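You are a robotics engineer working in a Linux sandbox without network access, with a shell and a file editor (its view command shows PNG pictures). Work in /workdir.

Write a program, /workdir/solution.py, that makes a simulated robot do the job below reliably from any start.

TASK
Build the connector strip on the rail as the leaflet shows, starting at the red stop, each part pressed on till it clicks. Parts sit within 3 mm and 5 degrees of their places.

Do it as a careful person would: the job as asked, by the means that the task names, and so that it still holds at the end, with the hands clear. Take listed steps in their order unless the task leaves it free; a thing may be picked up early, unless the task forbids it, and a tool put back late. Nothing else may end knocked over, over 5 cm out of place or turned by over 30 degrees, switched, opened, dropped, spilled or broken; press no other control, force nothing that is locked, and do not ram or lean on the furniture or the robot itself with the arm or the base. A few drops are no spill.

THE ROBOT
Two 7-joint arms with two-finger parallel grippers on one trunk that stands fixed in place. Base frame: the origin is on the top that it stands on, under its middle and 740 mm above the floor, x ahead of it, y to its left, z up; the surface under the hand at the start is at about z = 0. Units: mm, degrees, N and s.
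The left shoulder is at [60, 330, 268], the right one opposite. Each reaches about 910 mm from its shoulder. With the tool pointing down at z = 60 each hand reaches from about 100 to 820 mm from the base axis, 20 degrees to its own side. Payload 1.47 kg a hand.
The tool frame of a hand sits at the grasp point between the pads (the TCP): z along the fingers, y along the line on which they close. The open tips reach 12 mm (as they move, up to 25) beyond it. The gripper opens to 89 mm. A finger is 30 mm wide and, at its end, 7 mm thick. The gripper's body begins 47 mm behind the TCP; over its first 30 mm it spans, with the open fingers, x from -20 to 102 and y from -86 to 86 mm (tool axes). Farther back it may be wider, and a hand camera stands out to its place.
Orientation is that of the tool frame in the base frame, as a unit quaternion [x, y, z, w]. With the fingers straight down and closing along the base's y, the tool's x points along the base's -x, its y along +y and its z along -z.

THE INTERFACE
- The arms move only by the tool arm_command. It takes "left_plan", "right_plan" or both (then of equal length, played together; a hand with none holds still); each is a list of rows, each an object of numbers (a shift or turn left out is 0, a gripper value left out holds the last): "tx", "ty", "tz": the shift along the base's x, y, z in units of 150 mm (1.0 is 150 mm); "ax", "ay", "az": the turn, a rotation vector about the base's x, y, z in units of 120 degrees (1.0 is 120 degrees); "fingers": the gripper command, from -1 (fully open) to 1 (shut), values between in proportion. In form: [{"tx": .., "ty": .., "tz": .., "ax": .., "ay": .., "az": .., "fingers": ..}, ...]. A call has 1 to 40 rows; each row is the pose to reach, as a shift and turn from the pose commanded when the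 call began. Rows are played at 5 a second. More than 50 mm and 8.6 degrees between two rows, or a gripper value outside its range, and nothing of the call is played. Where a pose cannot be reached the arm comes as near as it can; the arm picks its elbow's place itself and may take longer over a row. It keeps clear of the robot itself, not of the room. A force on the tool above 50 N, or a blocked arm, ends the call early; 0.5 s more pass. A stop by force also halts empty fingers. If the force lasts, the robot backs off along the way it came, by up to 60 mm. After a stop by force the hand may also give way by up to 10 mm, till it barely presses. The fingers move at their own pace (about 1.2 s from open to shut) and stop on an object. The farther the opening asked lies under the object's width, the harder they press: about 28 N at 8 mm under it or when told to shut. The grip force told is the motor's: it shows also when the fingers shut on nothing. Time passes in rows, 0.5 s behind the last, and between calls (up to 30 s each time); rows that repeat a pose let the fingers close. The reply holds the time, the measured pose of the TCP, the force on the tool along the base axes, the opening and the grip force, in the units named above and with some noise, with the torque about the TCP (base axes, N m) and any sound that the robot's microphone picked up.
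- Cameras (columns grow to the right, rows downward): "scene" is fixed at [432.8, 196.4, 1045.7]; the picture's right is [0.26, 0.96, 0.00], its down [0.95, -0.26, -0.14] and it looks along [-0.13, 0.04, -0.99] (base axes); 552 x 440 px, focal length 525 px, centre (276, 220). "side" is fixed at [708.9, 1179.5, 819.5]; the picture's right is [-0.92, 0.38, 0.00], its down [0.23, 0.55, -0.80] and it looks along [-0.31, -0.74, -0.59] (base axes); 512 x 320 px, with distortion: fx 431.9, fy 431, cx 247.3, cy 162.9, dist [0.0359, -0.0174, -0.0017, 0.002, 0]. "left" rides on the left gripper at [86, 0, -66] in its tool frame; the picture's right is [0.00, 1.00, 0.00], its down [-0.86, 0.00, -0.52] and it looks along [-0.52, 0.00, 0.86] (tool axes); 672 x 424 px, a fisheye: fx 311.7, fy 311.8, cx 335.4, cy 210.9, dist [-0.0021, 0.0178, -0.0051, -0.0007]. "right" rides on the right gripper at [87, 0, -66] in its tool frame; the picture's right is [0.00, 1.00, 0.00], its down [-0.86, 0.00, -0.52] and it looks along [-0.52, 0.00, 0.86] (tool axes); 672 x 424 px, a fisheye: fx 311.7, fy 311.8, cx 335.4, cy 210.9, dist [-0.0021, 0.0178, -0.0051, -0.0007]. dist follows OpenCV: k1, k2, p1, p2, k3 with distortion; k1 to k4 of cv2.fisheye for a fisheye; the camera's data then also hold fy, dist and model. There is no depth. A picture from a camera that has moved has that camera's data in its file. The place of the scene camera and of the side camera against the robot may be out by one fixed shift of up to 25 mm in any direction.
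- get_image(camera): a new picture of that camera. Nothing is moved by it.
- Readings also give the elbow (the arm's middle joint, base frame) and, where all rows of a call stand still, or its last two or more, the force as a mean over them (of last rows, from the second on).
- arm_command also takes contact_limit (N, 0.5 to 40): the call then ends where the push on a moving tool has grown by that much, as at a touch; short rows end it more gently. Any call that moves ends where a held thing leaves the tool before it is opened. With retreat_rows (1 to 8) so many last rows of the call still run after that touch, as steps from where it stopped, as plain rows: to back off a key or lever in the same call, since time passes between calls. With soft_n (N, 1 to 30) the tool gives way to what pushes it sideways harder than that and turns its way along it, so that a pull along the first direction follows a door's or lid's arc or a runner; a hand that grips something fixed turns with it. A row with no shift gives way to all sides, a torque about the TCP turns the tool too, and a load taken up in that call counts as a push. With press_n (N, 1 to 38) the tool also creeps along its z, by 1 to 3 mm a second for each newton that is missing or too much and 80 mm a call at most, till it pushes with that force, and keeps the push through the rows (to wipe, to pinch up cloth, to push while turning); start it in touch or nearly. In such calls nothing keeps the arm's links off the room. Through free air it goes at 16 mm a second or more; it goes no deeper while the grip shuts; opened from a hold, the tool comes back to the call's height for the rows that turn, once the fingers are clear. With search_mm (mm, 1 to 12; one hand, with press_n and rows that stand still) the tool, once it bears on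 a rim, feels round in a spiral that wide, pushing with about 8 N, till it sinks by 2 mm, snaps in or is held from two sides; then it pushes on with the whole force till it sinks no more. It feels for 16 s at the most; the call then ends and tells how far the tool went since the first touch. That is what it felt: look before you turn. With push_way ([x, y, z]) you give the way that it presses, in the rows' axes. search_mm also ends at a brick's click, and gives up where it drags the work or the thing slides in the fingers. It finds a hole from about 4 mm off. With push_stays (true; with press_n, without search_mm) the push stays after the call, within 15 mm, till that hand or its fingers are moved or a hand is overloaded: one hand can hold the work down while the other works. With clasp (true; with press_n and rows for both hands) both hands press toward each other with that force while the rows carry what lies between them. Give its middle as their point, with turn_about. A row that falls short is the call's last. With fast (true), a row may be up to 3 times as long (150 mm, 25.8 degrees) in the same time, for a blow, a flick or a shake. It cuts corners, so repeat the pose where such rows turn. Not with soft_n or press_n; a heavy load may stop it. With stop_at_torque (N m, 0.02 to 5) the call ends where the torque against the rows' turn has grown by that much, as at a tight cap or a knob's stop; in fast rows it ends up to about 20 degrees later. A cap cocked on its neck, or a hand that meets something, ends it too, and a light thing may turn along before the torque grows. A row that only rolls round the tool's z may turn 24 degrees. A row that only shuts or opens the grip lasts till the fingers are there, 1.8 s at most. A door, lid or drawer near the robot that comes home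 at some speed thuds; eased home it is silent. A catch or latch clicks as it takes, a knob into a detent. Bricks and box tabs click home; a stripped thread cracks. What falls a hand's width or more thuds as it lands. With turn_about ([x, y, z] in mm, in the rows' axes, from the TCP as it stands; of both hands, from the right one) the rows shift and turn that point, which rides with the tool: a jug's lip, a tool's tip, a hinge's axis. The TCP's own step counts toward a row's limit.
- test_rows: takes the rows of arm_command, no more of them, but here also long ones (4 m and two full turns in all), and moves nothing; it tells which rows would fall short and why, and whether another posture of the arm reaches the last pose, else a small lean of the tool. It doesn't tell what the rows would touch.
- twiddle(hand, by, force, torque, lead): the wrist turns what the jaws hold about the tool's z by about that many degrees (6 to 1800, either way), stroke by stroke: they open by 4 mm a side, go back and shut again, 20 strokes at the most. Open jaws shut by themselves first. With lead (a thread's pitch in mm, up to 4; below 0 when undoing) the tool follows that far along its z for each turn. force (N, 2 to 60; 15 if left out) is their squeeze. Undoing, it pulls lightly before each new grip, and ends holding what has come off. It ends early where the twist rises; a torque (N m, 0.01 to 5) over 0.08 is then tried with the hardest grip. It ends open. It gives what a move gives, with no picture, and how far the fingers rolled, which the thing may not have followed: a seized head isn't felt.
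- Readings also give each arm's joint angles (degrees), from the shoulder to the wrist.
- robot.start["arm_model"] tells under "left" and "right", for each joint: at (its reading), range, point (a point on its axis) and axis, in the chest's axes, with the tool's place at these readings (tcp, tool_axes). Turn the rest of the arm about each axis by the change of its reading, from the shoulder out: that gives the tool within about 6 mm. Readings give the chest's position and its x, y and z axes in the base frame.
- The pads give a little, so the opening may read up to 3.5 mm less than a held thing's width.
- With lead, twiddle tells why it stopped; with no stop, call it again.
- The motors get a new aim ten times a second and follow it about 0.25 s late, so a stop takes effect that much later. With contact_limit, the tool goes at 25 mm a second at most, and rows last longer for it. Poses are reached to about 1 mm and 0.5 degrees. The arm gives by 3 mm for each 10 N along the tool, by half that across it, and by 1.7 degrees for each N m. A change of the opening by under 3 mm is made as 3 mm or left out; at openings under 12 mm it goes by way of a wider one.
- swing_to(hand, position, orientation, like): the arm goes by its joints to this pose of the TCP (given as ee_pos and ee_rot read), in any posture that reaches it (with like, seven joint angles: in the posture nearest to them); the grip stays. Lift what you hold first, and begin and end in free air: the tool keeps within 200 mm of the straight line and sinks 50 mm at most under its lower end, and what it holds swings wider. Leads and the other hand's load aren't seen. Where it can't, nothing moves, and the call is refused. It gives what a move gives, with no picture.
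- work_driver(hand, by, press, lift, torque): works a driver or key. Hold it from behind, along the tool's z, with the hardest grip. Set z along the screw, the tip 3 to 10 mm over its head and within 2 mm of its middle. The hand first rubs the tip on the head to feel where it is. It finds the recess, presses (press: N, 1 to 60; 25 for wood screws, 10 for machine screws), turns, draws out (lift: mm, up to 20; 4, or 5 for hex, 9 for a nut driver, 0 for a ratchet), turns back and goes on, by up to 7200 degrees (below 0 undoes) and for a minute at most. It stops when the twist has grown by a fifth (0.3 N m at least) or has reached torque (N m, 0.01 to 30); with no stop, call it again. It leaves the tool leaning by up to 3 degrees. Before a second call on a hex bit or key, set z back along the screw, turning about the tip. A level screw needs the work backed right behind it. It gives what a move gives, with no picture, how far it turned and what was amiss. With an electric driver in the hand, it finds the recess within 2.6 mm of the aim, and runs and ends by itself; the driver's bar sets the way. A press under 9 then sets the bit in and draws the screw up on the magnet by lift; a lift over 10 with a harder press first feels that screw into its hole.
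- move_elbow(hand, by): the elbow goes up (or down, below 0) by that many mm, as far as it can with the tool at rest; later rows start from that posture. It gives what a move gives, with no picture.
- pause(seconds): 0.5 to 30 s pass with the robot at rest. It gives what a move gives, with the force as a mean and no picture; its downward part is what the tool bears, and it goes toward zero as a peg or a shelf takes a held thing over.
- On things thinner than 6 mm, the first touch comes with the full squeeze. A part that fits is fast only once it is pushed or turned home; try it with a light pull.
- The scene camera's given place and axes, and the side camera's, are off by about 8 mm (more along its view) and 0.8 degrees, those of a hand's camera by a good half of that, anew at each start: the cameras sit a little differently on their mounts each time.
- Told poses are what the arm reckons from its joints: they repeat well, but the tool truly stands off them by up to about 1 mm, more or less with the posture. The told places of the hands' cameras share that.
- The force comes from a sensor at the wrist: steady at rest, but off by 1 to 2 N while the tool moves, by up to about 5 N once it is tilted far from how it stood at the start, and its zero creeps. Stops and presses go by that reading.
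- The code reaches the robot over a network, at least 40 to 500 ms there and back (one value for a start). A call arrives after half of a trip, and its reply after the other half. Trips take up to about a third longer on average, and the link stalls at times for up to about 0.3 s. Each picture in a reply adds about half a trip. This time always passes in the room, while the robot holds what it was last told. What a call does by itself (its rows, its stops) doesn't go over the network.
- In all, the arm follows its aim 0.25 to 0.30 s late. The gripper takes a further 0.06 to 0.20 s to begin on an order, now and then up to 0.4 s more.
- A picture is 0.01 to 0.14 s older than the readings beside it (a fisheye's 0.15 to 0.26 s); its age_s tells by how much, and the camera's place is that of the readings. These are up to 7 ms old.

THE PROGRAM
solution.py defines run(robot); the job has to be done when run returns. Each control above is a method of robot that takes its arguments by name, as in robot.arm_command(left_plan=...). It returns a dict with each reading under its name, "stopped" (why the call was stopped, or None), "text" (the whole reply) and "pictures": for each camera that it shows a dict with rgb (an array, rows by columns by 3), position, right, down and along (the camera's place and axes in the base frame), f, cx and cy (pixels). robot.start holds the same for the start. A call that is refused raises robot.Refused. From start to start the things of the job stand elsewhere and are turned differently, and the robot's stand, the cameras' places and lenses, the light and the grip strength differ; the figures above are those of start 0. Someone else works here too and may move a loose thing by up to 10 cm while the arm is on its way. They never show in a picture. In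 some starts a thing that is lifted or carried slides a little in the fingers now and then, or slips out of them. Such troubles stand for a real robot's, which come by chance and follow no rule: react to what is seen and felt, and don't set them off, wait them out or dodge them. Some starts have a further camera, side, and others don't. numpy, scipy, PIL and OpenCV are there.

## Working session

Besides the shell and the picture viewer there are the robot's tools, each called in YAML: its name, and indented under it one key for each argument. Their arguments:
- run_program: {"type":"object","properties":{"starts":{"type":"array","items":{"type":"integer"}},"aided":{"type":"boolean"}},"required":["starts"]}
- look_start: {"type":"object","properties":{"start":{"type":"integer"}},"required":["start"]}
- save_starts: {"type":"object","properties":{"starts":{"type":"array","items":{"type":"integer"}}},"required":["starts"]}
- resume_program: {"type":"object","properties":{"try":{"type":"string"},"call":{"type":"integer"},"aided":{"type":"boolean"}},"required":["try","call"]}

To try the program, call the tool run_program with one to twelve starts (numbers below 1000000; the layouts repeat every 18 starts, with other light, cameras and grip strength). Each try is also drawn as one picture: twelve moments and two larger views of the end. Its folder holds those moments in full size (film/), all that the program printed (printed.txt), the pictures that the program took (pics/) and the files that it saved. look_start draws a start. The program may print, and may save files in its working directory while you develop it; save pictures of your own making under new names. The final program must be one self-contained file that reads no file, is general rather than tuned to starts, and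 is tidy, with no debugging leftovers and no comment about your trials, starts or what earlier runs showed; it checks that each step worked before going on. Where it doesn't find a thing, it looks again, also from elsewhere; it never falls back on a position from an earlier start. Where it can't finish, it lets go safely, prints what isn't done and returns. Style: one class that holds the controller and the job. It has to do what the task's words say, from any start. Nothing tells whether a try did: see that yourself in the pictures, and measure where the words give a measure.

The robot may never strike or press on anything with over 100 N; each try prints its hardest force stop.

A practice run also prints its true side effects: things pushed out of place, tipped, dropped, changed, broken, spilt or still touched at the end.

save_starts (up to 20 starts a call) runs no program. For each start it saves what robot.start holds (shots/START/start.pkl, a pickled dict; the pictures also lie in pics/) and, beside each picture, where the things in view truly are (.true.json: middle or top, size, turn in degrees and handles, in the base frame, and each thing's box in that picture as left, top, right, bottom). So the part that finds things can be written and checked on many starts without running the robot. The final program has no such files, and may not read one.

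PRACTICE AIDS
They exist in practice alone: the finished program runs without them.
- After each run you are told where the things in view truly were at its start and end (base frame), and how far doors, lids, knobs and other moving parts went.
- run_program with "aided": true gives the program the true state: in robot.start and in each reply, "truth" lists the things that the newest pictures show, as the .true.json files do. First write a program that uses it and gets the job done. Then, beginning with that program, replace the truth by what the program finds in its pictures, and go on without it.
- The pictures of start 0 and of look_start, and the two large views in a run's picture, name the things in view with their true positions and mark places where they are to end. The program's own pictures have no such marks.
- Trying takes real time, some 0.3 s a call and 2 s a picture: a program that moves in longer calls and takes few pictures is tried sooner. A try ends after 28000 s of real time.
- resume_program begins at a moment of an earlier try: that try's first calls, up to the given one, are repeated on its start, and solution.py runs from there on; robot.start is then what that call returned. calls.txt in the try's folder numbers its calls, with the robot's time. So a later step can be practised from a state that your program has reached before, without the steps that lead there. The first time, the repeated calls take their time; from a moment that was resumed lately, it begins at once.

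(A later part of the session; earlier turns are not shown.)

```bash
cd /workdir && ls && wc -l src/*.py dev/*.py && cat src/10_head.py
```

```text
__pycache__
dev
main.py
pics
runs
shots
solution.py
src
start0
tmp
   274 src/10_head.py
   413 src/20_vision.py
    47 src/25_grips.py
   332 src/30_class.py
   264 src/35_look.py
   112 src/40_grasp.py
   205 src/50_handle.py
    54 dev/cam.py
    75 dev/dbg.py
    62 dev/ex.py
     6 dev/fm.py
    38 dev/kin.py
    16 dev/lg.py
     4 dev/mk.py
    14 dev/mont.py
    23 dev/rec.py
    50 dev/sim.py
  1989 total
"""Builds the connector strip of the leaflet on the mounting rail.

Lengths are in mm and poses are 4 x 4 matrices. The rail's frame has x along the rail, away
from the red stop, and z up from the bench. A part's frame has x across its width, y through
its thickness and z up from the tips of its feet or pins.
"""
import itertools
from types import SimpleNamespace as Record

import cv2
import numpy as np
from scipy.optimize import least_squares
from scipy.spatial.transform import Rotation

HANDS = ("left", "right")
FULL_OPENING = 88.8
UP = np.array([0.0, 0.0, 1.0])
HOVER = 75  # the hand comes to every grip from so far above it
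GAPE = 12  # the fingers open so much wider than the part
SHORT_OF_SLOT = 5  # a part is let go so far above its rest in the holder
STIFFNESS = 3.2  # N for each mm that the arm gives along the tool
HARDEST_PRESS = 46  # N

# Balls round the right arm standing straight up: link, place from the shoulder, radius.
ARM_BALLS = np.array([
    (1, 0, 0, -60, 56), (1, 0, 0, 0, 60), (2, 0, 60, 0, 62), (2, 0, 60, 60, 60),
    (2, 0, 48, 115, 58), (2, 0, 10, 160, 58), (3, 0, 0, 205, 55), (3, 22, 0, 252, 56),
    (3, 52, 5, 293, 58), (4, 52, -58, 293, 58), (4, 20, -58, 338, 56), (4, -18, -42, 385, 56),
    (4, -25, 0, 425, 50), (5, -25, 0, 475, 47), (5, -25, -18, 525, 48), (5, -25, -58, 575, 48),
    (5, -25, -62, 635, 52), (6, -25, 0, 635, 52), (6, -62, 0, 640, 50), (6, -101, 0, 640, 52),
    (6, -101, 0, 690, 48), (6, -101, 0, 730, 46)], float)
# Balls round the gripper's body and its camera, in the tool frame.
BODY_BALLS = np.array([
    (0, -20, -120, 43), (0, 20, -120, 43), (0, -32, -90, 32), (0, 0, -90, 34), (0, 32, -90, 32),
    (0, -40, -64, 23), (0, -14, -64, 23), (0, 14, -64, 23), (0, 40, -64, 23),
    (88, 0, -70, 27), (66, 0, -98, 18), (46, 0, -122, 18)], float)
JOINT_ROOM = np.radians([[-166, 166], [-106, 108], [-150, 150], [10, 173], [-160, 160],
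                         [-86, 166], [-159, 159]])
JOINT_SWEEP = np.array([40, 40, 25, 30, 18, 18, 8])  # checks for each radian of a joint's turn


def mirrored(x0, x1, thickness, z0, z1):
    """Two boxes (x0, x1, y0, y1, z0, z1), one on each side of a part's middle."""
    half = thickness / 2
    return [(x0, x1, -half, half, z0, z1), (-x1, -x0, -half, half, z0, z1)]


def centred(width, thickness, z0, z1):
    """One box on a part's middle."""
    return [(-width / 2, width / 2, -thickness / 2, thickness / 2, z0, z1)]


def shape(colour, boxes, slot=None):
    """A kind of part; its first box is its body. Some have a slot in the holder: its middle
    along the holder, its length and width, and the part's turn in it."""
    boxes = np.array(boxes, float)
    return Record(colour=colour, boxes=boxes, slot=slot, width=2 * boxes[:, 1].max(),
                  thickness=2 * boxes[:, 3].max(), height=boxes[:, 5].max())


TERMINAL = centred(54, 15, 9, 34.3) + centred(34, 15, 34.3, 51) + mirrored(17.9, 27, 15, 0, 9)
CLAMP = centred(50, 12, 9, 28) + centred(34, 12, 28, 44) + mirrored(17.9, 25, 12, 0, 9)
PARTITION = centred(56, 4, 9, 61) + mirrored(17.9, 28, 4, 0, 9)
LONG_BRIDGE = centred(42.8, 8, 12, 27) + centred(5, 3, 0, 12) + mirrored(12.9, 17.9, 3, 0, 12)
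SHORT_BRIDGE = centred(27.4, 8, 12, 27) + mirrored(5.2, 10.2, 3, 0, 12)
TAG = centred(30, 11, 12, 30) + centred(3, 5, 0, 12)
SHAPES = {
    "end clamp": shape("black", CLAMP),
    "phase terminal": shape("pale", TERMINAL),
    "neutral terminal": shape("blue", TERMINAL),
    "earth terminal": shape("green", TERMINAL),
    "partition plate": shape("orange", PARTITION, (-85.8, 5.6, 57.6, -90)),
    "red bridge": shape("red", LONG_BRIDGE, (-30.3, 37.4, 4.6, 0)),
    "blue bridge": shape("blue", SHORT_BRIDGE, (36.3, 22, 4.6, 0)),
    "marker tag": shape("pale", TAG, (88.8, 6.6, 4.6, -90)),
}

# The leaflet's steps: kind, middle along the rail, height of its lowest tips when it is home.
STEPS = [
    ("end clamp", -63.8, 17), ("phase terminal", -49.9, 17), ("phase terminal", -34.5, 17),
    ("phase terminal", -19.1, 17), ("partition plate", -9.2, 17),
    ("neutral terminal", 0.7, 17), ("neutral terminal", 16.1, 17), ("earth terminal", 31.5, 17),
    ("earth terminal", 46.9, 17), ("end clamp", 60.8, 17), ("red bridge", -34.5, 56),
    ("blue bridge", 8.4, 56), ("marker tag", 60.8, 49)]

# The fixtures, as boxes in their own frames.
PLATE = (-110, 110, -45.8, 40.2, 0, 6)
RAIL = (-70, 92, -17.5, 17.5, 6, 26)
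STOP = (-85, -70, -22, 22, 6, 37)
PLATE_SCREWS = np.array([(x, y, 9.0) for x in (-100.2, 100.2) for y in (-35.3, 29.7)])
HOLDER = (-101, 101, -34.5, 34.5, 0, 15)
HOLDER_LUGS = (-114, 114, -9, 9, 0, 5)
SLOT_FLOOR = 3
LEAFLET = (-214, 214, -4, 190, -150, 304)  # leaning back about its front edge
LEAFLET_LEAN = 28
# In the rail's frame: the bench top's edges, and the wall, the rack and the next bench.
BENCH = (-600, 590, -310, 490)
SURROUNDINGS = [(-3000, 3000, 470, 3000, 0, 2000), (-3000, -640, 40, 3000, 0, 2000),
                (610, 3000, 335, 3000, 0, 2000), (680, 3000, -300, 3000, 0, 280)]


def shift(x, y=0.0, z=0.0):
    pose = np.eye(4)
    pose[:3, 3] = x if np.ndim(x) else (x, y, z)
    return pose


def turn(axis, degrees):
    """A turn about "x", "y", "z" or a unit vector."""
    axis = np.eye(3)["xyz".index(axis)] if isinstance(axis, str) else np.asarray(axis)
    pose = np.eye(4)
    pose[:3, :3] = rotations(axis, np.radians(degrees))
    return pose


def rotations(axis, angles):
    cross = np.array([[0, -axis[2], axis[1]], [axis[2], 0, -axis[0]], [-axis[1], axis[0], 0]])
    angles = np.asarray(angles)[..., None, None]
    return np.eye(3) + np.sin(angles) * cross + (1 - np.cos(angles)) * (cross @ cross)


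def frame(x, z, origin=(0, 0, 0)):
    pose = shift(np.asarray(origin, float))
    pose[:3, :3] = np.column_stack([x, np.cross(z, x), z])
    return pose


def carry(pose, points):
    """Points of a frame, or of a stack of frames, in the frame that holds it."""
    points = np.asarray(points, float)
    moved = points @ np.swapaxes(pose[..., :3, :3], -1, -2)
    return moved + (pose[..., :3, 3] if pose.ndim == 2 else pose[..., None, :3, 3])


def difference(start, goal):
    """The shift and the rotation vector (degrees) from one pose to another."""
    rotation = Rotation.from_matrix(goal[:3, :3] @ start[:3, :3].T)
    return goal[:3, 3] - start[:3, 3], rotation.as_rotvec(degrees=True)


def corners(boxes):
    boxes = np.reshape(boxes, (-1, 3, 2))
    picks = np.array(list(itertools.product((0, 1), repeat=3)))
    return boxes[:, np.arange(3), picks]


def solids(boxes, pose=np.eye(4), radius=0.0):
    """Rounded boxes as rows: the map into each box (12), its half sizes (3) and the radius."""
    boxes = np.reshape(boxes, (-1, 3, 2)).astype(float)
    maps = np.tile(np.linalg.inv(pose)[:3], (len(boxes), 1, 1))
    maps[:, :, 3] -= boxes.mean(2)
    return np.column_stack([maps.reshape(-1, 12), np.ptp(boxes, axis=2) / 2,
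                            np.broadcast_to(radius, len(boxes))]).astype(np.float32)


NOTHING = solids(np.zeros((0, 6)))


def distance(points, things):
    """From each point to the nearest of the solids; below zero inside of one."""
    flat = points.reshape(-1, 3).astype(np.float32)
    result = np.empty(len(flat), np.float32)
    for at in range(0, len(flat), 4096):
        chunk = flat[at:at + 4096].T
        out = [np.abs(things[:, 4 * i:4 * i + 3] @ chunk + things[:, 4 * i + 3, None])
               - things[:, 12 + i, None] for i in range(3)]
        inside = np.minimum(np.maximum(np.maximum(out[0], out[1]), out[2]), 0)
        outside = np.sqrt(sum(np.maximum(side, 0) ** 2 for side in out))
        result[at:at + 4096] = (outside + inside - things[:, 15, None]).min(0)
    return result.reshape(points.shape[:-1])


def tip_reach(opening):
    """How far the finger tips stand out beyond the TCP."""
    return np.sqrt(55.0 ** 2 - (opening / 2 - 9) ** 2) - 30


def finger_balls(opening):
    """Balls (x, y, z, radius) that fill both fingers, in the tool frame."""
    balls = [(x, 3.5, z, 3.5) for x in (-11.5, -4, 4, 11.5) for z in (-3.5, -10.5, -17.5)]
    balls += [(x, y, z, 0) for x in (-15, 0, 15) for y, z in ((0, 0), (7, 0), (0, -12), (9, -20))]
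    balls += [(x, 8, z, 9) for x in (-7, 7) for z in (-30, -42)]
    balls += [(0, 16, -58, 18), (0, 24, -76, 19)]
    balls = np.array(balls, float) + (0, opening / 2, tip_reach(opening), 0)
    return np.vstack([balls, balls * (1, -1, 1, 1)])


def make_arm(model, chest, side):
    """An arm's joint axes, tool and balls with all joints at zero; side is 1 for the right."""
    points = np.array(model["point"], float) + chest
    axes = np.array(model["axis"], float)
    axes /= np.linalg.norm(axes, axis=1)[:, None]
    tool = shift(np.array(model["tcp"]) + chest)
    tool[:3, :3] = Rotation.from_matrix(np.transpose(model["tool_axes"])).as_matrix()
    for joint, angle in enumerate(model["at"]):
        back = shift(points[joint]) @ turn(axes[joint], -angle) @ shift(-points[joint])
        points[joint + 1:] = carry(back, points[joint + 1:])
        axes[joint + 1:] = axes[joint + 1:] @ back[:3, :3].T
        tool = back @ tool
    return Record(points=points, axes=axes, tool=tool, shoulder=points[0],
                  balls=points[0] + ARM_BALLS[:, 1:4] * (1, side, 1))


def link_poses(arm, joints):
    """For rows of joint angles (radians): how each of the seven links has moved from zero."""
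    joints = np.atleast_2d(joints)
    poses = np.tile(np.eye(4), (len(joints), 7, 1, 1))
    for joint in range(7):
        rotation = rotations(arm.axes[joint], joints[:, joint])
        poses[:, joint, :3, :3] = rotation
        poses[:, joint, :3, 3] = arm.points[joint] - rotation @ arm.points[joint]
        if joint:
            poses[:, joint] = poses[:, joint - 1] @ poses[:, joint]
    return poses


def tool_poses(arm, joints):
    return link_poses(arm, joints)[:, 6] @ arm.tool


def solve_joints(arm, goals, joints, weights=np.ones(7), rounds=14):
    """Least joint motion from the given rows to the goals, and whether each got there."""
    joints = np.array(np.atleast_2d(joints))
    goals = np.broadcast_to(goals, (len(joints), 4, 4))
    reached, rows = np.zeros(len(joints), bool), np.arange(len(joints))
    for _ in range(rounds):
        links = link_poses(arm, joints[rows])
        tool, goal = links[:, 6] @ arm.tool, goals[rows]
        twist = np.cross(tool[:, :3, :3], goal[:, :3, :3], axis=-2).sum(-1) / 2
        error = np.hstack([(goal[:, :3, 3] - tool[:, :3, 3]) / 300, twist])
        size = np.linalg.norm(error, axis=1)
        reached[rows] = (size < 1e-3) & ((tool[:, :3, :3] * goal[:, :3, :3]).sum((1, 2)) > 2)
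        rows, links, tool, error, size = (a[size > 2e-4] for a in (rows, links, tool, error, size))
        if not len(rows):
            break
        axes = np.einsum("njab,jb->nja", links[..., :3, :3], arm.axes)
        points = np.einsum("njab,jb->nja", links[..., :3, :3], arm.points) + links[..., :3, 3]
        levers = np.cross(axes, tool[:, None, :3, 3] - points) / 300
        columns = np.concatenate([levers, axes], 2) * weights[:, None]
        normal = np.swapaxes(columns, 1, 2) @ columns + 2e-4 * np.eye(6)
        error *= np.minimum(1, 0.35 / size)[:, None]
        joints[rows] += weights * (columns @ np.linalg.solve(normal, error[..., None]))[..., 0]
    return joints, reached


def postures(arm, goals, swivels):
    """Joint rows that reach the goals, by swivel (third joint) and wrist side; and their goals."""
    index, swivel, wrist = (a.ravel() for a in np.meshgrid(
        np.arange(len(goals)), np.radians(swivels), (1, -1), indexing="ij"))
    goals, side = goals[index], arm.axes[0, 2]
    out = goals[:, :3, 3] - 246 * goals[:, :3, 2] - arm.shoulder
    level = np.maximum(np.hypot(out[:, 0], out[:, 1]) - 50 * np.abs(goals[:, 2, 2]), 60)
    span = np.clip(np.hypot(level, out[:, 2]), 130, 635)
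    upper, fore = 297.7, 351.2
    joints = np.zeros((len(goals), 7))
    joints[:, 1] = (np.arctan2(level, out[:, 2]) - 0.177
                    - np.arccos((upper ** 2 + span ** 2 - fore ** 2) / (2 * upper * span)))
    joints[:, 2] = swivel
    joints[:, 3] = 0.4 + np.arccos((span ** 2 - upper ** 2 - fore ** 2) / (2 * upper * fore))
    centre = carry(link_poses(arm, joints)[:, 3], arm.points[5:6])[:, 0] - arm.shoulder
    joints[:, 0] = side * (np.arctan2(out[:, 1], out[:, 0]) - np.arctan2(centre[:, 1], centre[:, 0]))
    rest = np.swapaxes(link_poses(arm, joints)[:, 3, :3, :3], 1, 2) @ goals[:, :3, :3] @ arm.tool[:3, :3].T
    joints[:, 4] = side * np.arctan2(wrist * rest[:, 1, 2], wrist * rest[:, 0, 2])
    joints[:, 5] = arm.axes[5, 1] * wrist * np.arccos(np.clip(rest[:, 2, 2], -1, 1))
    joints[:, 6] = side * np.arctan2(wrist * rest[:, 2, 1], -wrist * rest[:, 2, 0])
    keep = (np.linalg.norm(out, axis=1) < 740) & (joints[:, 5] > JOINT_ROOM[5, 0] - 0.4)
    joints, reached = solve_joints(arm, goals[keep], joints[keep], np.array([1, 1, 0, 1, 1, 1, 1.0]))
    joints = (joints + np.pi) % (2 * np.pi) - np.pi
    reached &= within_limits(joints)
    return joints[reached], index[keep][reached]


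def within_limits(joints):
    return ((joints > JOINT_ROOM[:, 0]) & (joints < JOINT_ROOM[:, 1])).all(-1)
```

```bash
cd /workdir && cat src/20_vision.py src/25_grips.py
```

```text
# Colours as (log red/green, log blue/green). Neutral is split by brightness into pale and black.
TINTS = {"mat": (-1.05, -0.25), "pale": (0, 0), "blue": (-1.0, 0.6), "green": (-0.85, -1.2),
         "yellow": (0.1, -1.4), "orange": (0.7, -1.6), "copper": (0.65, -0.65), "red": (1.4, 0)}
COLOURS = list(TINTS) + ["black", "hidden"]
HIDDEN = COLOURS.index("hidden")
# What else shows on a part beside its own colour: pins, labels, shade.
ALSO = {"black": [], "pale": [], "blue": ["copper", "orange", "yellow"], "green": ["yellow"],
        "orange": ["copper", "yellow"], "red": ["copper", "orange", "yellow"]}


def make_view(picture, mount=np.eye(4)):
    """A picture with its camera, and for each pixel how much it looks like each colour."""
    told = shift(np.array(picture["position"], float))
    told[:3, :3] = Rotation.from_matrix(
        np.column_stack([picture["right"], picture["down"], picture["along"]])).as_matrix()
    rgb = np.asarray(picture["rgb"])[..., :3].astype(np.float32)
    logs = np.log(cv2.GaussianBlur(rgb, (0, 0), 0.6) + 8)
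    warm, cold = logs[..., 0] - logs[..., 1], logs[..., 2] - logs[..., 1]
    gaps = np.array([(warm - a) ** 2 + (cold - b) ** 2 for a, b in TINTS.values()])
    shares = np.exp(np.maximum((gaps.min(0) - gaps) * 4, -30))
    shares /= shares.sum(0)
    mat = shares[0] > 0.9
    level = np.percentile(logs[..., 1][mat], 60) if mat.sum() > 500 else 4.7
    dark = 1 / (1 + np.exp((logs[..., 1] - level + 0.55) * 10))
    shares = np.concatenate([shares, (shares[1] * dark)[None]])
    shares[1] *= 1 - dark
    return Record(told=told, pose=told @ mount, rgb=rgb, shares=shares,
                  labels=shares.argmax(0).astype(np.uint8),
                  focal=np.array([picture["f"], picture.get("fy", picture["f"])], float),
                  centre=np.array([picture["cx"], picture["cy"]], float),
                  dist=np.r_[picture.get("dist", []), np.zeros(5)],
                  fisheye=picture.get("model") == "fisheye", screens=NOTHING)


def project(view, points, pose=None):
    """Pixels of points in the base frame; far outside the picture for those behind the lens."""
    pose = view.pose if pose is None else pose
    local = (points - pose[:3, 3]) @ pose[:3, :3]
    k, side = view.dist, np.hypot(local[..., 0], local[..., 1]) + 1e-9
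    angle = np.arctan2(side, local[..., 2])
    if view.fisheye:
        square = angle ** 2
        radius = angle * (1 + square * (k[0] + square * (k[1] + square * (k[2] + square * k[3]))))
    else:
        radius = np.tan(np.minimum(angle, 0.8))
        radius = radius * (1 + radius ** 2 * (k[0] + radius ** 2 * k[1]))
    radius = np.where(angle < (1.4 if view.fisheye else 0.8), radius, 5.0)
    return view.centre + view.focal * local[..., :2] * (radius / side)[..., None]


def rays(view, pixels):
    """Unit directions in the base frame through pixels."""
    plane = (np.asarray(pixels, float) - view.centre) / view.focal
    seen, k = np.linalg.norm(plane, axis=-1) + 1e-9, view.dist
    true = seen
    for _ in range(3):
        square = true ** 2
        true = seen / (1 + square * (k[0] + square * (k[1] + view.fisheye * square * (k[2] + square * k[3]))))
    angle = true if view.fisheye else np.arctan(true)
    local = np.concatenate([plane * (np.sin(angle) / seen)[..., None], np.cos(angle)[..., None]], -1)
    return local @ view.pose[:3, :3].T


def on_level(view, pixels, height):
    """Where the rays through pixels come down to a height."""
    ways = rays(view, pixels)
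    return view.pose[:3, 3] + ways * ((height - view.pose[2, 3]) / np.minimum(ways[..., 2], -0.02))[..., None]


def in_picture(view, pixels, border=2):
    inside = ((pixels > border) & (pixels < np.array(view.labels.shape[::-1]) - 1 - border)).all(-1)
    return inside & (np.linalg.norm((pixels - view.centre) / view.focal, axis=-1) < 1.02)


def labels_at(view, points):
    pixels = project(view, points)
    inside = in_picture(view, pixels)
    pixels = np.rint(pixels * inside[..., None]).astype(int)
    return np.where(inside, view.labels[pixels[..., 1], pixels[..., 0]], HIDDEN)


def sample(image, pixels):
    pixels = pixels.astype(np.float32)
    return cv2.remap(image, pixels[..., 0], pixels[..., 1], cv2.INTER_LINEAR,
                     borderMode=cv2.BORDER_REPLICATE)


def blocked(eye, points, things, margin=0.0):
    """Whether the line from the eye to each point passes through one of the solids."""
    ways = (np.reshape(points, (-1, 3)) - eye).T.astype(np.float32)
    hit = np.zeros(ways.shape[1], bool)
    for thing in things:
        into, half, radius = thing[:12].reshape(3, 4), thing[12:15, None], thing[15]
        index = np.flatnonzero(~hit)
        start = (into[:, :3] @ eye + into[:, 3]).astype(np.float32)[:, None]
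        way = into[:, :3] @ ways[:, index] + 1e-9
        middle, span = -start / way, (half + radius + margin) / np.abs(way)
        enter, leave = np.maximum((middle - span).max(0), 0), np.minimum((middle + span).min(0), 1)
        inside = enter < leave
        index, way, at = index[inside], way[:, inside], (enter + leave)[inside] / 2
        if radius:
            for _ in range(3):
                core = np.clip(start + way * at, -half, half)
                at = np.clip(((core - start) * way).sum(0) / (way * way).sum(0), 0, 1)
            index = index[np.linalg.norm(start + way * at - core, axis=0) < radius + margin]
        hit[index] = True
    return hit.reshape(np.shape(points)[:-1])


def hide(view, things, colours=None, margin=0.0):
    """Marks what shows the solids instead of the bench as hidden, in these colours or in all."""
    chosen = [COLOURS.index(name) for name in colours or COLOURS[1:-1]]
    rows, columns = np.nonzero(np.isin(view.labels, chosen))
    points = on_level(view, np.column_stack([columns, rows]), 0)
    hit = blocked(view.pose[:3, 3], points, things, margin)
    view.labels[rows[hit], columns[hit]] = HIDDEN


def patch(x0, x1, y0, y1, z, spacing):
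    """Points spread over a level rectangle."""
    xs, ys = (np.linspace(a, b, int((b - a) / spacing) + 1 + (b > a)) for a, b in ((x0, x1), (y0, y1)))
    return np.array([(x, y, z) for x in xs for y in ys], float)


def rim(x0, x1, y0, y1, z, out, spacing):
    """Points along a level rectangle's edge, by out outside of it."""
    sides = [(x0, x1, y0 - out, y0 - out), (x0, x1, y1 + out, y1 + out),
             (x0 - out, x0 - out, y0, y1), (x1 + out, x1 + out, y0, y1)]
    return np.vstack([patch(*side, z, spacing) for side in sides])


def looks_of_fixtures():
    """For each fixture: groups of points on and round it, and the colours that they show."""
    neutral, face = ("pale", "black"), turn("x", 90 - LEAFLET_LEAN)
    print_colours = [name for name in COLOURS[1:-1]]
    return {
        "rail": [(rim(*PLATE[:4], 6, -3, 30), neutral), (rim(*PLATE[:4], 0, 6, 30), ("mat",)),
                 (patch(-82, -73, -16, 16, 37, 12), ("red",)),
                 (patch(-70, 70, -38, -38, 6, 20), ("pale",)),
                 (patch(-60, 85, 33, 33, 6, 20), ("black",))],
        "holder": [(rim(*HOLDER[:4], 15, -3, 25), ("pale", "orange")),
                   (rim(*HOLDER[:4], 8, 12, 25), ("mat",)),
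                   (patch(-70, 90, -20, 20, 15, 20), ("pale",))],
        "leaflet": [(carry(face, patch(-190, 190, 25, 280, 0, 65)), print_colours),
                    (carry(face, patch(-200, 200, 7, 7, 0, 30)), ("pale",)),
                    (carry(face, patch(-203, 203, 10, 120, 0, 28)[np.r_[:5, -5:0]]), ("pale",)),
                    (patch(-200, 200, -8, -8, 0, 30), ("mat",)),
                    (carry(face, patch(-220, 220, 5, 45, 0, 12)[np.r_[:5, -5:0]]), ("mat",))]}


def locate(views, groups, around, spread, random):
    """The level pose near a guess at which a fixture's points best show their colours, and
    the share of them that do. The spread is in x, y and degrees of the guess's frame."""
    points = np.vstack([group for group, _ in groups])
    table = np.vstack([np.tile([(name in colours) - 0.7 * (name not in colours) for name in COLOURS],
                               (len(group), 1)) / len(group) / len(groups) for group, colours in groups])
    table[:, HIDDEN] = 0

    def poses(rows):
        stack = np.tile(np.eye(4), (len(rows), 1, 1))
        stack[:, :3, :3], stack[:, :2, 3] = rotations(UP, np.radians(rows[:, 2])), rows[:, :2]
        return around @ stack

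    def scores(rows):
        total = seen = 0
        for view in views:
            labels = labels_at(view, carry(poses(rows), points))
            total = total + table[np.arange(len(points)), labels]
            seen = seen + (labels != HIDDEN)
        return (total / np.maximum(seen, 1)).sum(1)

    rows = random.uniform(-1, 1, (int(np.clip(np.prod(spread) / 1200, 1500, 40000)), 3)) * spread
    for size in (14, 9, 6, 4, 2.5, 1.5, 1):
        marks = np.concatenate([scores(rows[at:at + 2000]) for at in range(0, len(rows), 2000)])
        best = rows[np.argsort(-marks)[:int(8 + size * 6)]]
        rows = np.vstack([best, np.repeat(best, 14, 0)
                          + random.normal(0, size, (14 * len(best), 3)) * (1, 1, 0.5)])
    return poses(np.median(best, 0)[None])[0], marks.max()


MARK_PITCH = 0.25


def mark_grid(half_x, half_y):
    """Points of a level plane round its origin, as fine as marks are sought."""
    xs, ys = (np.arange(-count, count + 1) * MARK_PITCH
              for count in np.rint(np.array([half_x, half_y]) / MARK_PITCH))
    return np.stack([*np.meshgrid(xs, ys), np.zeros((len(ys), len(xs)))], -1)


def screw_mark():
    radius = np.linalg.norm(mark_grid(7, 7), axis=-1)
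    return (radius < 4.5) - 0.4 * (radius < 1.6)


def slot_mark(length, width):
    return -1.0 * (np.abs(mark_grid(length / 2 + 4, width / 2 + 4)) < (length / 2, width / 2, 1)).all(-1)


def find_mark(view, pose, mark, within):
    """The point of a plane, near its origin, at which a pattern of light and dark shows; or None."""
    half = np.array(mark.shape[::-1]) // 2
    grid = carry(pose, mark_grid(*(half * MARK_PITCH + within)))
    if not in_picture(view, project(view, pose[:3, 3]), 14):
        return None
    match = cv2.matchTemplate(sample(view.rgb[..., 0], project(view, grid)),
                              cv2.GaussianBlur(mark.astype(np.float32), (0, 0), 2), cv2.TM_CCOEFF_NORMED)
    row, column = np.unravel_index(match.argmax(), match.shape)
    if match.max() < 0.7 or min(row, column) == 0 or max(row, column) == len(match) - 1:
        return None
    fine = [(a - c) / (a - 2 * b + c) / 2
            for a, b, c in (match[row, column - 1:column + 2], match[row - 1:row + 2, column])]
    return grid[row + half[1], column + half[0]] + pose[:3, :2] @ fine * MARK_PITCH


def find_slots(view, holder):
    """The holder's exact pose from its empty slots, or None."""
    for pose in (holder, holder @ turn("z", 180)):
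        slots = [SHAPES[kind].slot for kind in ("red bridge", "blue bridge", "marker tag")]
        found = [(along, find_mark(view, pose @ shift(along, 0, HOLDER[5]), slot_mark(length, width), 12))
                 for along, length, width, _ in slots]
        found = [(along, point) for along, point in found if point is not None]
        if len(found) >= 2:
            alongs, points = map(np.array, zip(*found))
            way = np.polyfit(alongs, points, 1)[0]
            if abs(np.linalg.norm(way) - 1) < 0.025:
                way /= np.linalg.norm(way)
                return frame(way, UP, points.mean(0) - way * alongs.mean() - UP * HOLDER[5])
    return None


def nudge(values):
    """The pose of a small shift (mm) and turn (degrees)."""
    pose = shift(np.asarray(values[:3], float))
    pose[:3, :3] = Rotation.from_rotvec(values[3:], degrees=True).as_matrix()
    return pose


def adjust_mount(views, rail, random):
    """The camera's offset on its mount and the rail's pose that fit the plate's screws in all
    views; also the number of screws that were used and their mean miss in pixels."""
    guesses = [locate([view], looks_of_fixtures()["rail"], rail, (25, 25, 5), random)[0] for view in views]
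    values, within = np.zeros(10), 9

    def poses(values):
        return nudge(values[:6]), rail @ nudge(np.r_[values[6:9], 0, 0, values[9]])

    def misses(values):
        mount, plate = poses(values)
        screws = carry(plate, PLATE_SCREWS)
        return np.concatenate([project(view, screws[at], view.told @ mount) - pixel
                               for view, at, pixel in seen] + [values[:6] / (20, 20, 20, 4, 4, 4), [plate[2, 3]]])

    for _ in range(2):
        seen = [(view, at, find_mark(view, guess @ shift(screw), screw_mark(), within))
                for view, guess in zip(views, guesses) for at, screw in enumerate(PLATE_SCREWS)]
        seen = [(view, at, project(view, point)) for view, at, point in seen if point is not None]
        if len(seen) < 10:
            return np.eye(4), rail, 0, 0.0
        result = least_squares(misses, values, loss="cauchy")
        values, within = result.x, 3
        guesses = [view.pose @ np.linalg.inv(view.told @ poses(values)[0]) @ poses(values)[1] for view in views]
    errors = np.linalg.norm(result.fun[:-7].reshape(-1, 2), axis=1)
    return *poses(values), (errors < 2).sum(), np.minimum(errors, 2).mean()


def edge_points(boxes):
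    """Points along the boxes' edges, and the normals of the two faces that meet there."""
    rows = []
    for box in np.reshape(boxes, (-1, 3, 2)):
        for along, first_end, second_end in itertools.product(range(3), (0, 1), (0, 1)):
            first, second = (along + 1) % 3, (along + 2) % 3
            low, high = box[along]
            for at in np.linspace(low + 1, high - 1, int((high - low) / 2)):
                row = np.zeros((3, 3))
                row[0, [along, first, second]] = at, box[first, first_end], box[second, second_end]
                row[1, first], row[2, second] = 2 * first_end - 1, 2 * second_end - 1
                rows.append(row)
    return np.swapaxes(rows, 0, 1)


EDGES = {kind: edge_points(form.boxes) for kind, form in SHAPES.items()}


def outline(view, kind, pose):
    """Points of the part on its outline in this view, and the outward normals in the picture."""
    points, first, second = EDGES[kind]
    eye = carry(np.linalg.inv(pose), view.pose[:3, 3])
    toward = eye - points
    edge = ((toward * first).sum(1) > 0) != ((toward * second).sum(1) > 0)
    points, toward, along = points[edge], toward[edge], np.cross(first, second)[edge]
    out = np.cross(along, toward)
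    out *= (np.sign((out * (first + second)[edge]).sum(1)) / np.linalg.norm(out, axis=1))[:, None]
    keep = ~blocked(eye, eye + 2 * (points + 0.8 * out - eye), solids(SHAPES[kind].boxes))
    pixels = project(view, carry(pose, points))
    keep &= in_picture(view, pixels, 4)
    keep &= ~blocked(view.pose[:3, 3], carry(pose, points + 0.8 * out), view.screens)
    tangents = (project(view, carry(pose, points + along)) - pixels)[:, ::-1] * (1, -1)
    outward = ((project(view, carry(pose, points + out)) - pixels) * tangents).sum(1)
    normals = tangents * (np.sign(outward) / (np.linalg.norm(tangents, axis=1) + 1e-9))[:, None]
    return points[keep], normals[keep]


def own_colours(kind):
    colour = SHAPES[kind].colour
    return [COLOURS.index(name) for name in [colour] + ALSO[colour]]


def likeness(view, kind):
    """A picture that falls off across the outline of a part of this kind."""
    if SHAPES[kind].colour == "black":
        return -1.5 * np.log(cv2.GaussianBlur(view.rgb[..., 1], (0, 0), 0.6) + 20)
    return 0.7 * view.shares[own_colours(kind)].sum(0) + 0.5 * (1 - view.shares[0])


def fit(views, kind, pose, freedom, axes=np.eye(4), reach=6.0):
    """Moves a part's outline onto the edges of its colour. The freedom says how far it may be
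    off along and about the given axes (mm, degrees), the reach how far edges are sought (mm).
    Returns the pose and the share of the outline that lies on an edge."""
    pivot = frame(axes[:3, 0], axes[:3, 2], carry(pose, (0, 0, SHAPES[kind].height / 2)))
    within = np.linalg.inv(pivot) @ pose
    images = [likeness(view, kind) for view in views]
    values, support = np.zeros(7), 0.0
    prior = np.diag(1 / np.maximum(np.r_[freedom, 0.5], 1e-3) ** 2)
    for window in reach * np.array([1, 1, 0.7, 0.5, 0.35, 0.25, 0.2, 0.2]):
        poses = [pivot @ nudge(values[:6] + 0.1 * step) @ within for step in np.eye(7)[:, :6]]
        slopes, misses, weights = [], [], []
        for view, image in zip(views, images):
            points, normals = outline(view, kind, poses[6])
            if len(points) < 8:
                continue
            pixels = project(view, carry(np.array(poses), points))
            scale = view.focal[0] / np.linalg.norm(pivot[:3, 3] - view.pose[:3, 3])
            limit = max(2.0, window * scale)
            steps = np.arange(-np.ceil(limit) - 2, np.ceil(limit) + 2.1, 0.5)
            profile = sample(image, pixels[6][:, None] + steps[:, None] * normals[:, None])
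            drops = sum(profile[:, 4 - at:-4 - at] - np.roll(profile, -at, 1)[:, 4:-4]
                        for at in (1, 2, 3, 4)) / 4
            best = (drops * np.exp(-0.5 * (steps[4:-4] / limit) ** 2)).argmax(1)
            near = best[:, None] + np.arange(9)
            falls = np.maximum(-np.diff(np.take_along_axis(profile, near, 1)), 0) + 1e-6
            misses.append((falls * (steps[near[:, :-1]] + 0.25)).sum(1) / falls.sum(1) - values[6])
            slopes.append(np.column_stack([((pixels[:6] - pixels[6]) * normals).sum(2).T / 0.1,
                                           np.ones(len(points))]))
            strong = np.clip(drops[np.arange(len(best)), best] * 2.5 - 0.5, 0, 1)
            weights.append(strong / (1 + (misses[-1] / (0.4 * limit)) ** 2) ** 2)
        if not slopes:
            return pose, 0.0
        slopes, misses, weights = np.vstack(slopes), np.hstack(misses), np.hstack(weights)
        support = np.mean((weights > 0.15) & (np.abs(misses) < 1.2))
        weighted = slopes.T * weights * 0.5
        values += np.linalg.solve(weighted @ slopes + prior, weighted @ misses - prior @ values)
    return pivot @ nudge(values[:6]) @ within, support


def silhouette(view, kind, pose, origin=(0, 0), size=None):
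    """The part's mask in the picture, or in a window of it."""
    mask = np.zeros(size or view.labels.shape, np.uint8)
    for pixels in project(view, carry(pose, corners(SHAPES[kind].boxes))):
        cv2.fillConvexPoly(mask, cv2.convexHull(np.rint((pixels - origin) * 8).astype(np.int32)),
                           1, shift=3)
    return mask > 0


def resting_poses(kind):
    """How a part can lie or stand on the bench, with its middle over the origin: flat first."""
    form = SHAPES[kind]
    turns = [turn("x", 90), turn("y", 90), turn("x", 180)]
    turns += [np.eye(4)] * (form.slot is None)
    poses = []
    for pose in turns:
        points = carry(pose, corners(form.boxes).reshape(-1, 3))
        middle = (points.min(0) + points.max(0)) / 2
        poses.append(shift(-middle[0], -middle[1], -points[:, 2].min()) @ pose)
    return poses


def middle_of(part):
    return carry(part.pose, (0, 0, SHAPES[part.kind].height / 2))


def match_blob(view, blob, kinds, floor=0.0):
    """The kind and resting pose that best cover a blob of pixels, and how well (0 to 1)."""
    rows, columns = np.nonzero(blob)
    centre = np.array([columns.mean(), rows.mean()])
    origin = np.maximum([columns.min() - 25, rows.min() - 25], 0)
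    window = np.s_[origin[1]:rows.max() + 26, origin[0]:columns.max() + 26]
    blob, shown = blob[window], view.labels[window] != HIDDEN
    places = np.stack(np.meshgrid(*map(np.arange, blob.shape[::-1])), -1) + origin

    def overlap(kind, pose):
        mask = silhouette(view, kind, pose, origin, blob.shape)
        return (mask & blob).sum() / (((mask & shown) | blob).sum() + 0.3 * (mask & ~shown).sum())

    guesses = []
    for kind in kinds:
        for way, rest in enumerate(resting_poses(kind)):
            spot = on_level(view, centre, floor + middle_of(Record(kind=kind, pose=rest))[2])
            for yaw in range(0, 180 if way > 1 else 360, 15):
                pose = shift(spot[0], spot[1], floor) @ turn("z", yaw) @ rest
                mask = silhouette(view, kind, pose, origin, blob.shape) & shown
                if mask.any():
                    pose = shift(spot - on_level(view, places[mask].mean(0), spot[2])) @ pose
                    guesses.append((overlap(kind, pose) - 0.03 * (way > 0), way, kind, pose))
    guesses.sort(key=lambda guess: -guess[0])
    results = []
    for _, way, kind, pose in guesses[:6]:
        pose, support = fit([view], kind, pose, (8, 8, 0, 0, 0, 15))
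        mark = 0.65 * overlap(kind, pose) + 0.35 * support - 0.03 * (way > 0)
        results.append(Record(kind=kind, pose=pose, mark=mark))
    return max(results, key=lambda part: part.mark, default=None)


def seating_grips(kind):
    """The upright grips with which a part is pressed home, with the camera on either side.
    The fingers keep off the neighbour, which is toward the part's -y, or a bridge's -x."""
    form = SHAPES[kind]
    beside = (0, 16.6 - form.thickness / 2)
    if "bridge" in kind:
        across, width, spot = (1, 0, 0), form.thickness, (max(0, 17.5 - form.width / 2), 0, 15)
    elif kind == "partition plate":
        across, width, spot = (0, 1, 0), form.width, (0, 0, 42)
    elif kind == "marker tag":
        across, width, spot = (0, 1, 0), form.width, (*beside, 15)
    else:
        across, width, spot = (0, 1, 0), 2 * form.boxes[1, 1], (*beside, form.boxes[1, 4] + 1.3)
    return [Record(tool=frame(side * np.array(across), -UP, spot) @ shift(0, 0, -tip_reach(width)),
                   width=width, cost=0.0) for side in (1, -1)]


def handling_grips(kind):
    """Grips on a part's edges that keep the fingers just off the bench when it lies on its -y
    face. Those that lean toward its head also let it be stood up."""
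    form = SHAPES[kind]
    body, half = form.boxes[0], form.thickness / 2
    pinned = form.slot is not None and kind != "partition plate"
    low = 0 if pinned else body[4]
    choices = [(turn("x", -lean) @ frame((0, side, 0), -UP), 0, form.width, lean)
               for lean in (20, 25, 30, 45, 60, 75, 90, 105, 120, 135) for side in (1, -1)]
    choices += [(turn("z", tilt) @ frame((side, 0, 0), (0, -1, 0)), 2, form.height - low, 90 - abs(tilt))
                for tilt in (0, 15, -15, 30, -30, 45, -45) for side in (1, -1)]
    grips = []
    for (tool, axis, width, lean), lift in itertools.product(choices, (0, 3)):
        pad = carry(tool, patch(0, 22, -15, 15, 0, 1)[:, [1, 2, 0]] + (0, 0, tip_reach(width) - 22))
        place = np.array([0, min(1.6, 0.6 * half) + lift - half - pad[:, 1].min(), 0])
        touching = pad[pad[:, 1] + place[1] < half]
        if not len(touching):
            continue
        place[0] = -touching[:, 0].mean()
        place[2] = (body[4:].mean() - touching[:, 2].mean() if axis == 0 else (form.height + low) / 2)
        if axis == 0 and lean <= 60:
            place[2] = max(place[2], (8 if pinned else 14 if form.slot else 2.5) - pad[:, 2].min())
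        area = (touching[:, 2] + place[2] < body[5]).sum() if axis == 0 else len(touching)
        if area > min(25, form.thickness * 2):
            stands = axis == 0 and lean < 90 and not lift and tool[1, 0] > 0
            grips.append(Record(tool=shift(place) @ tool, width=width, stands=stands,
                                cost=0.3 * lift + (axis == 2) * 1.0 + 20 / area))
    return grips
```

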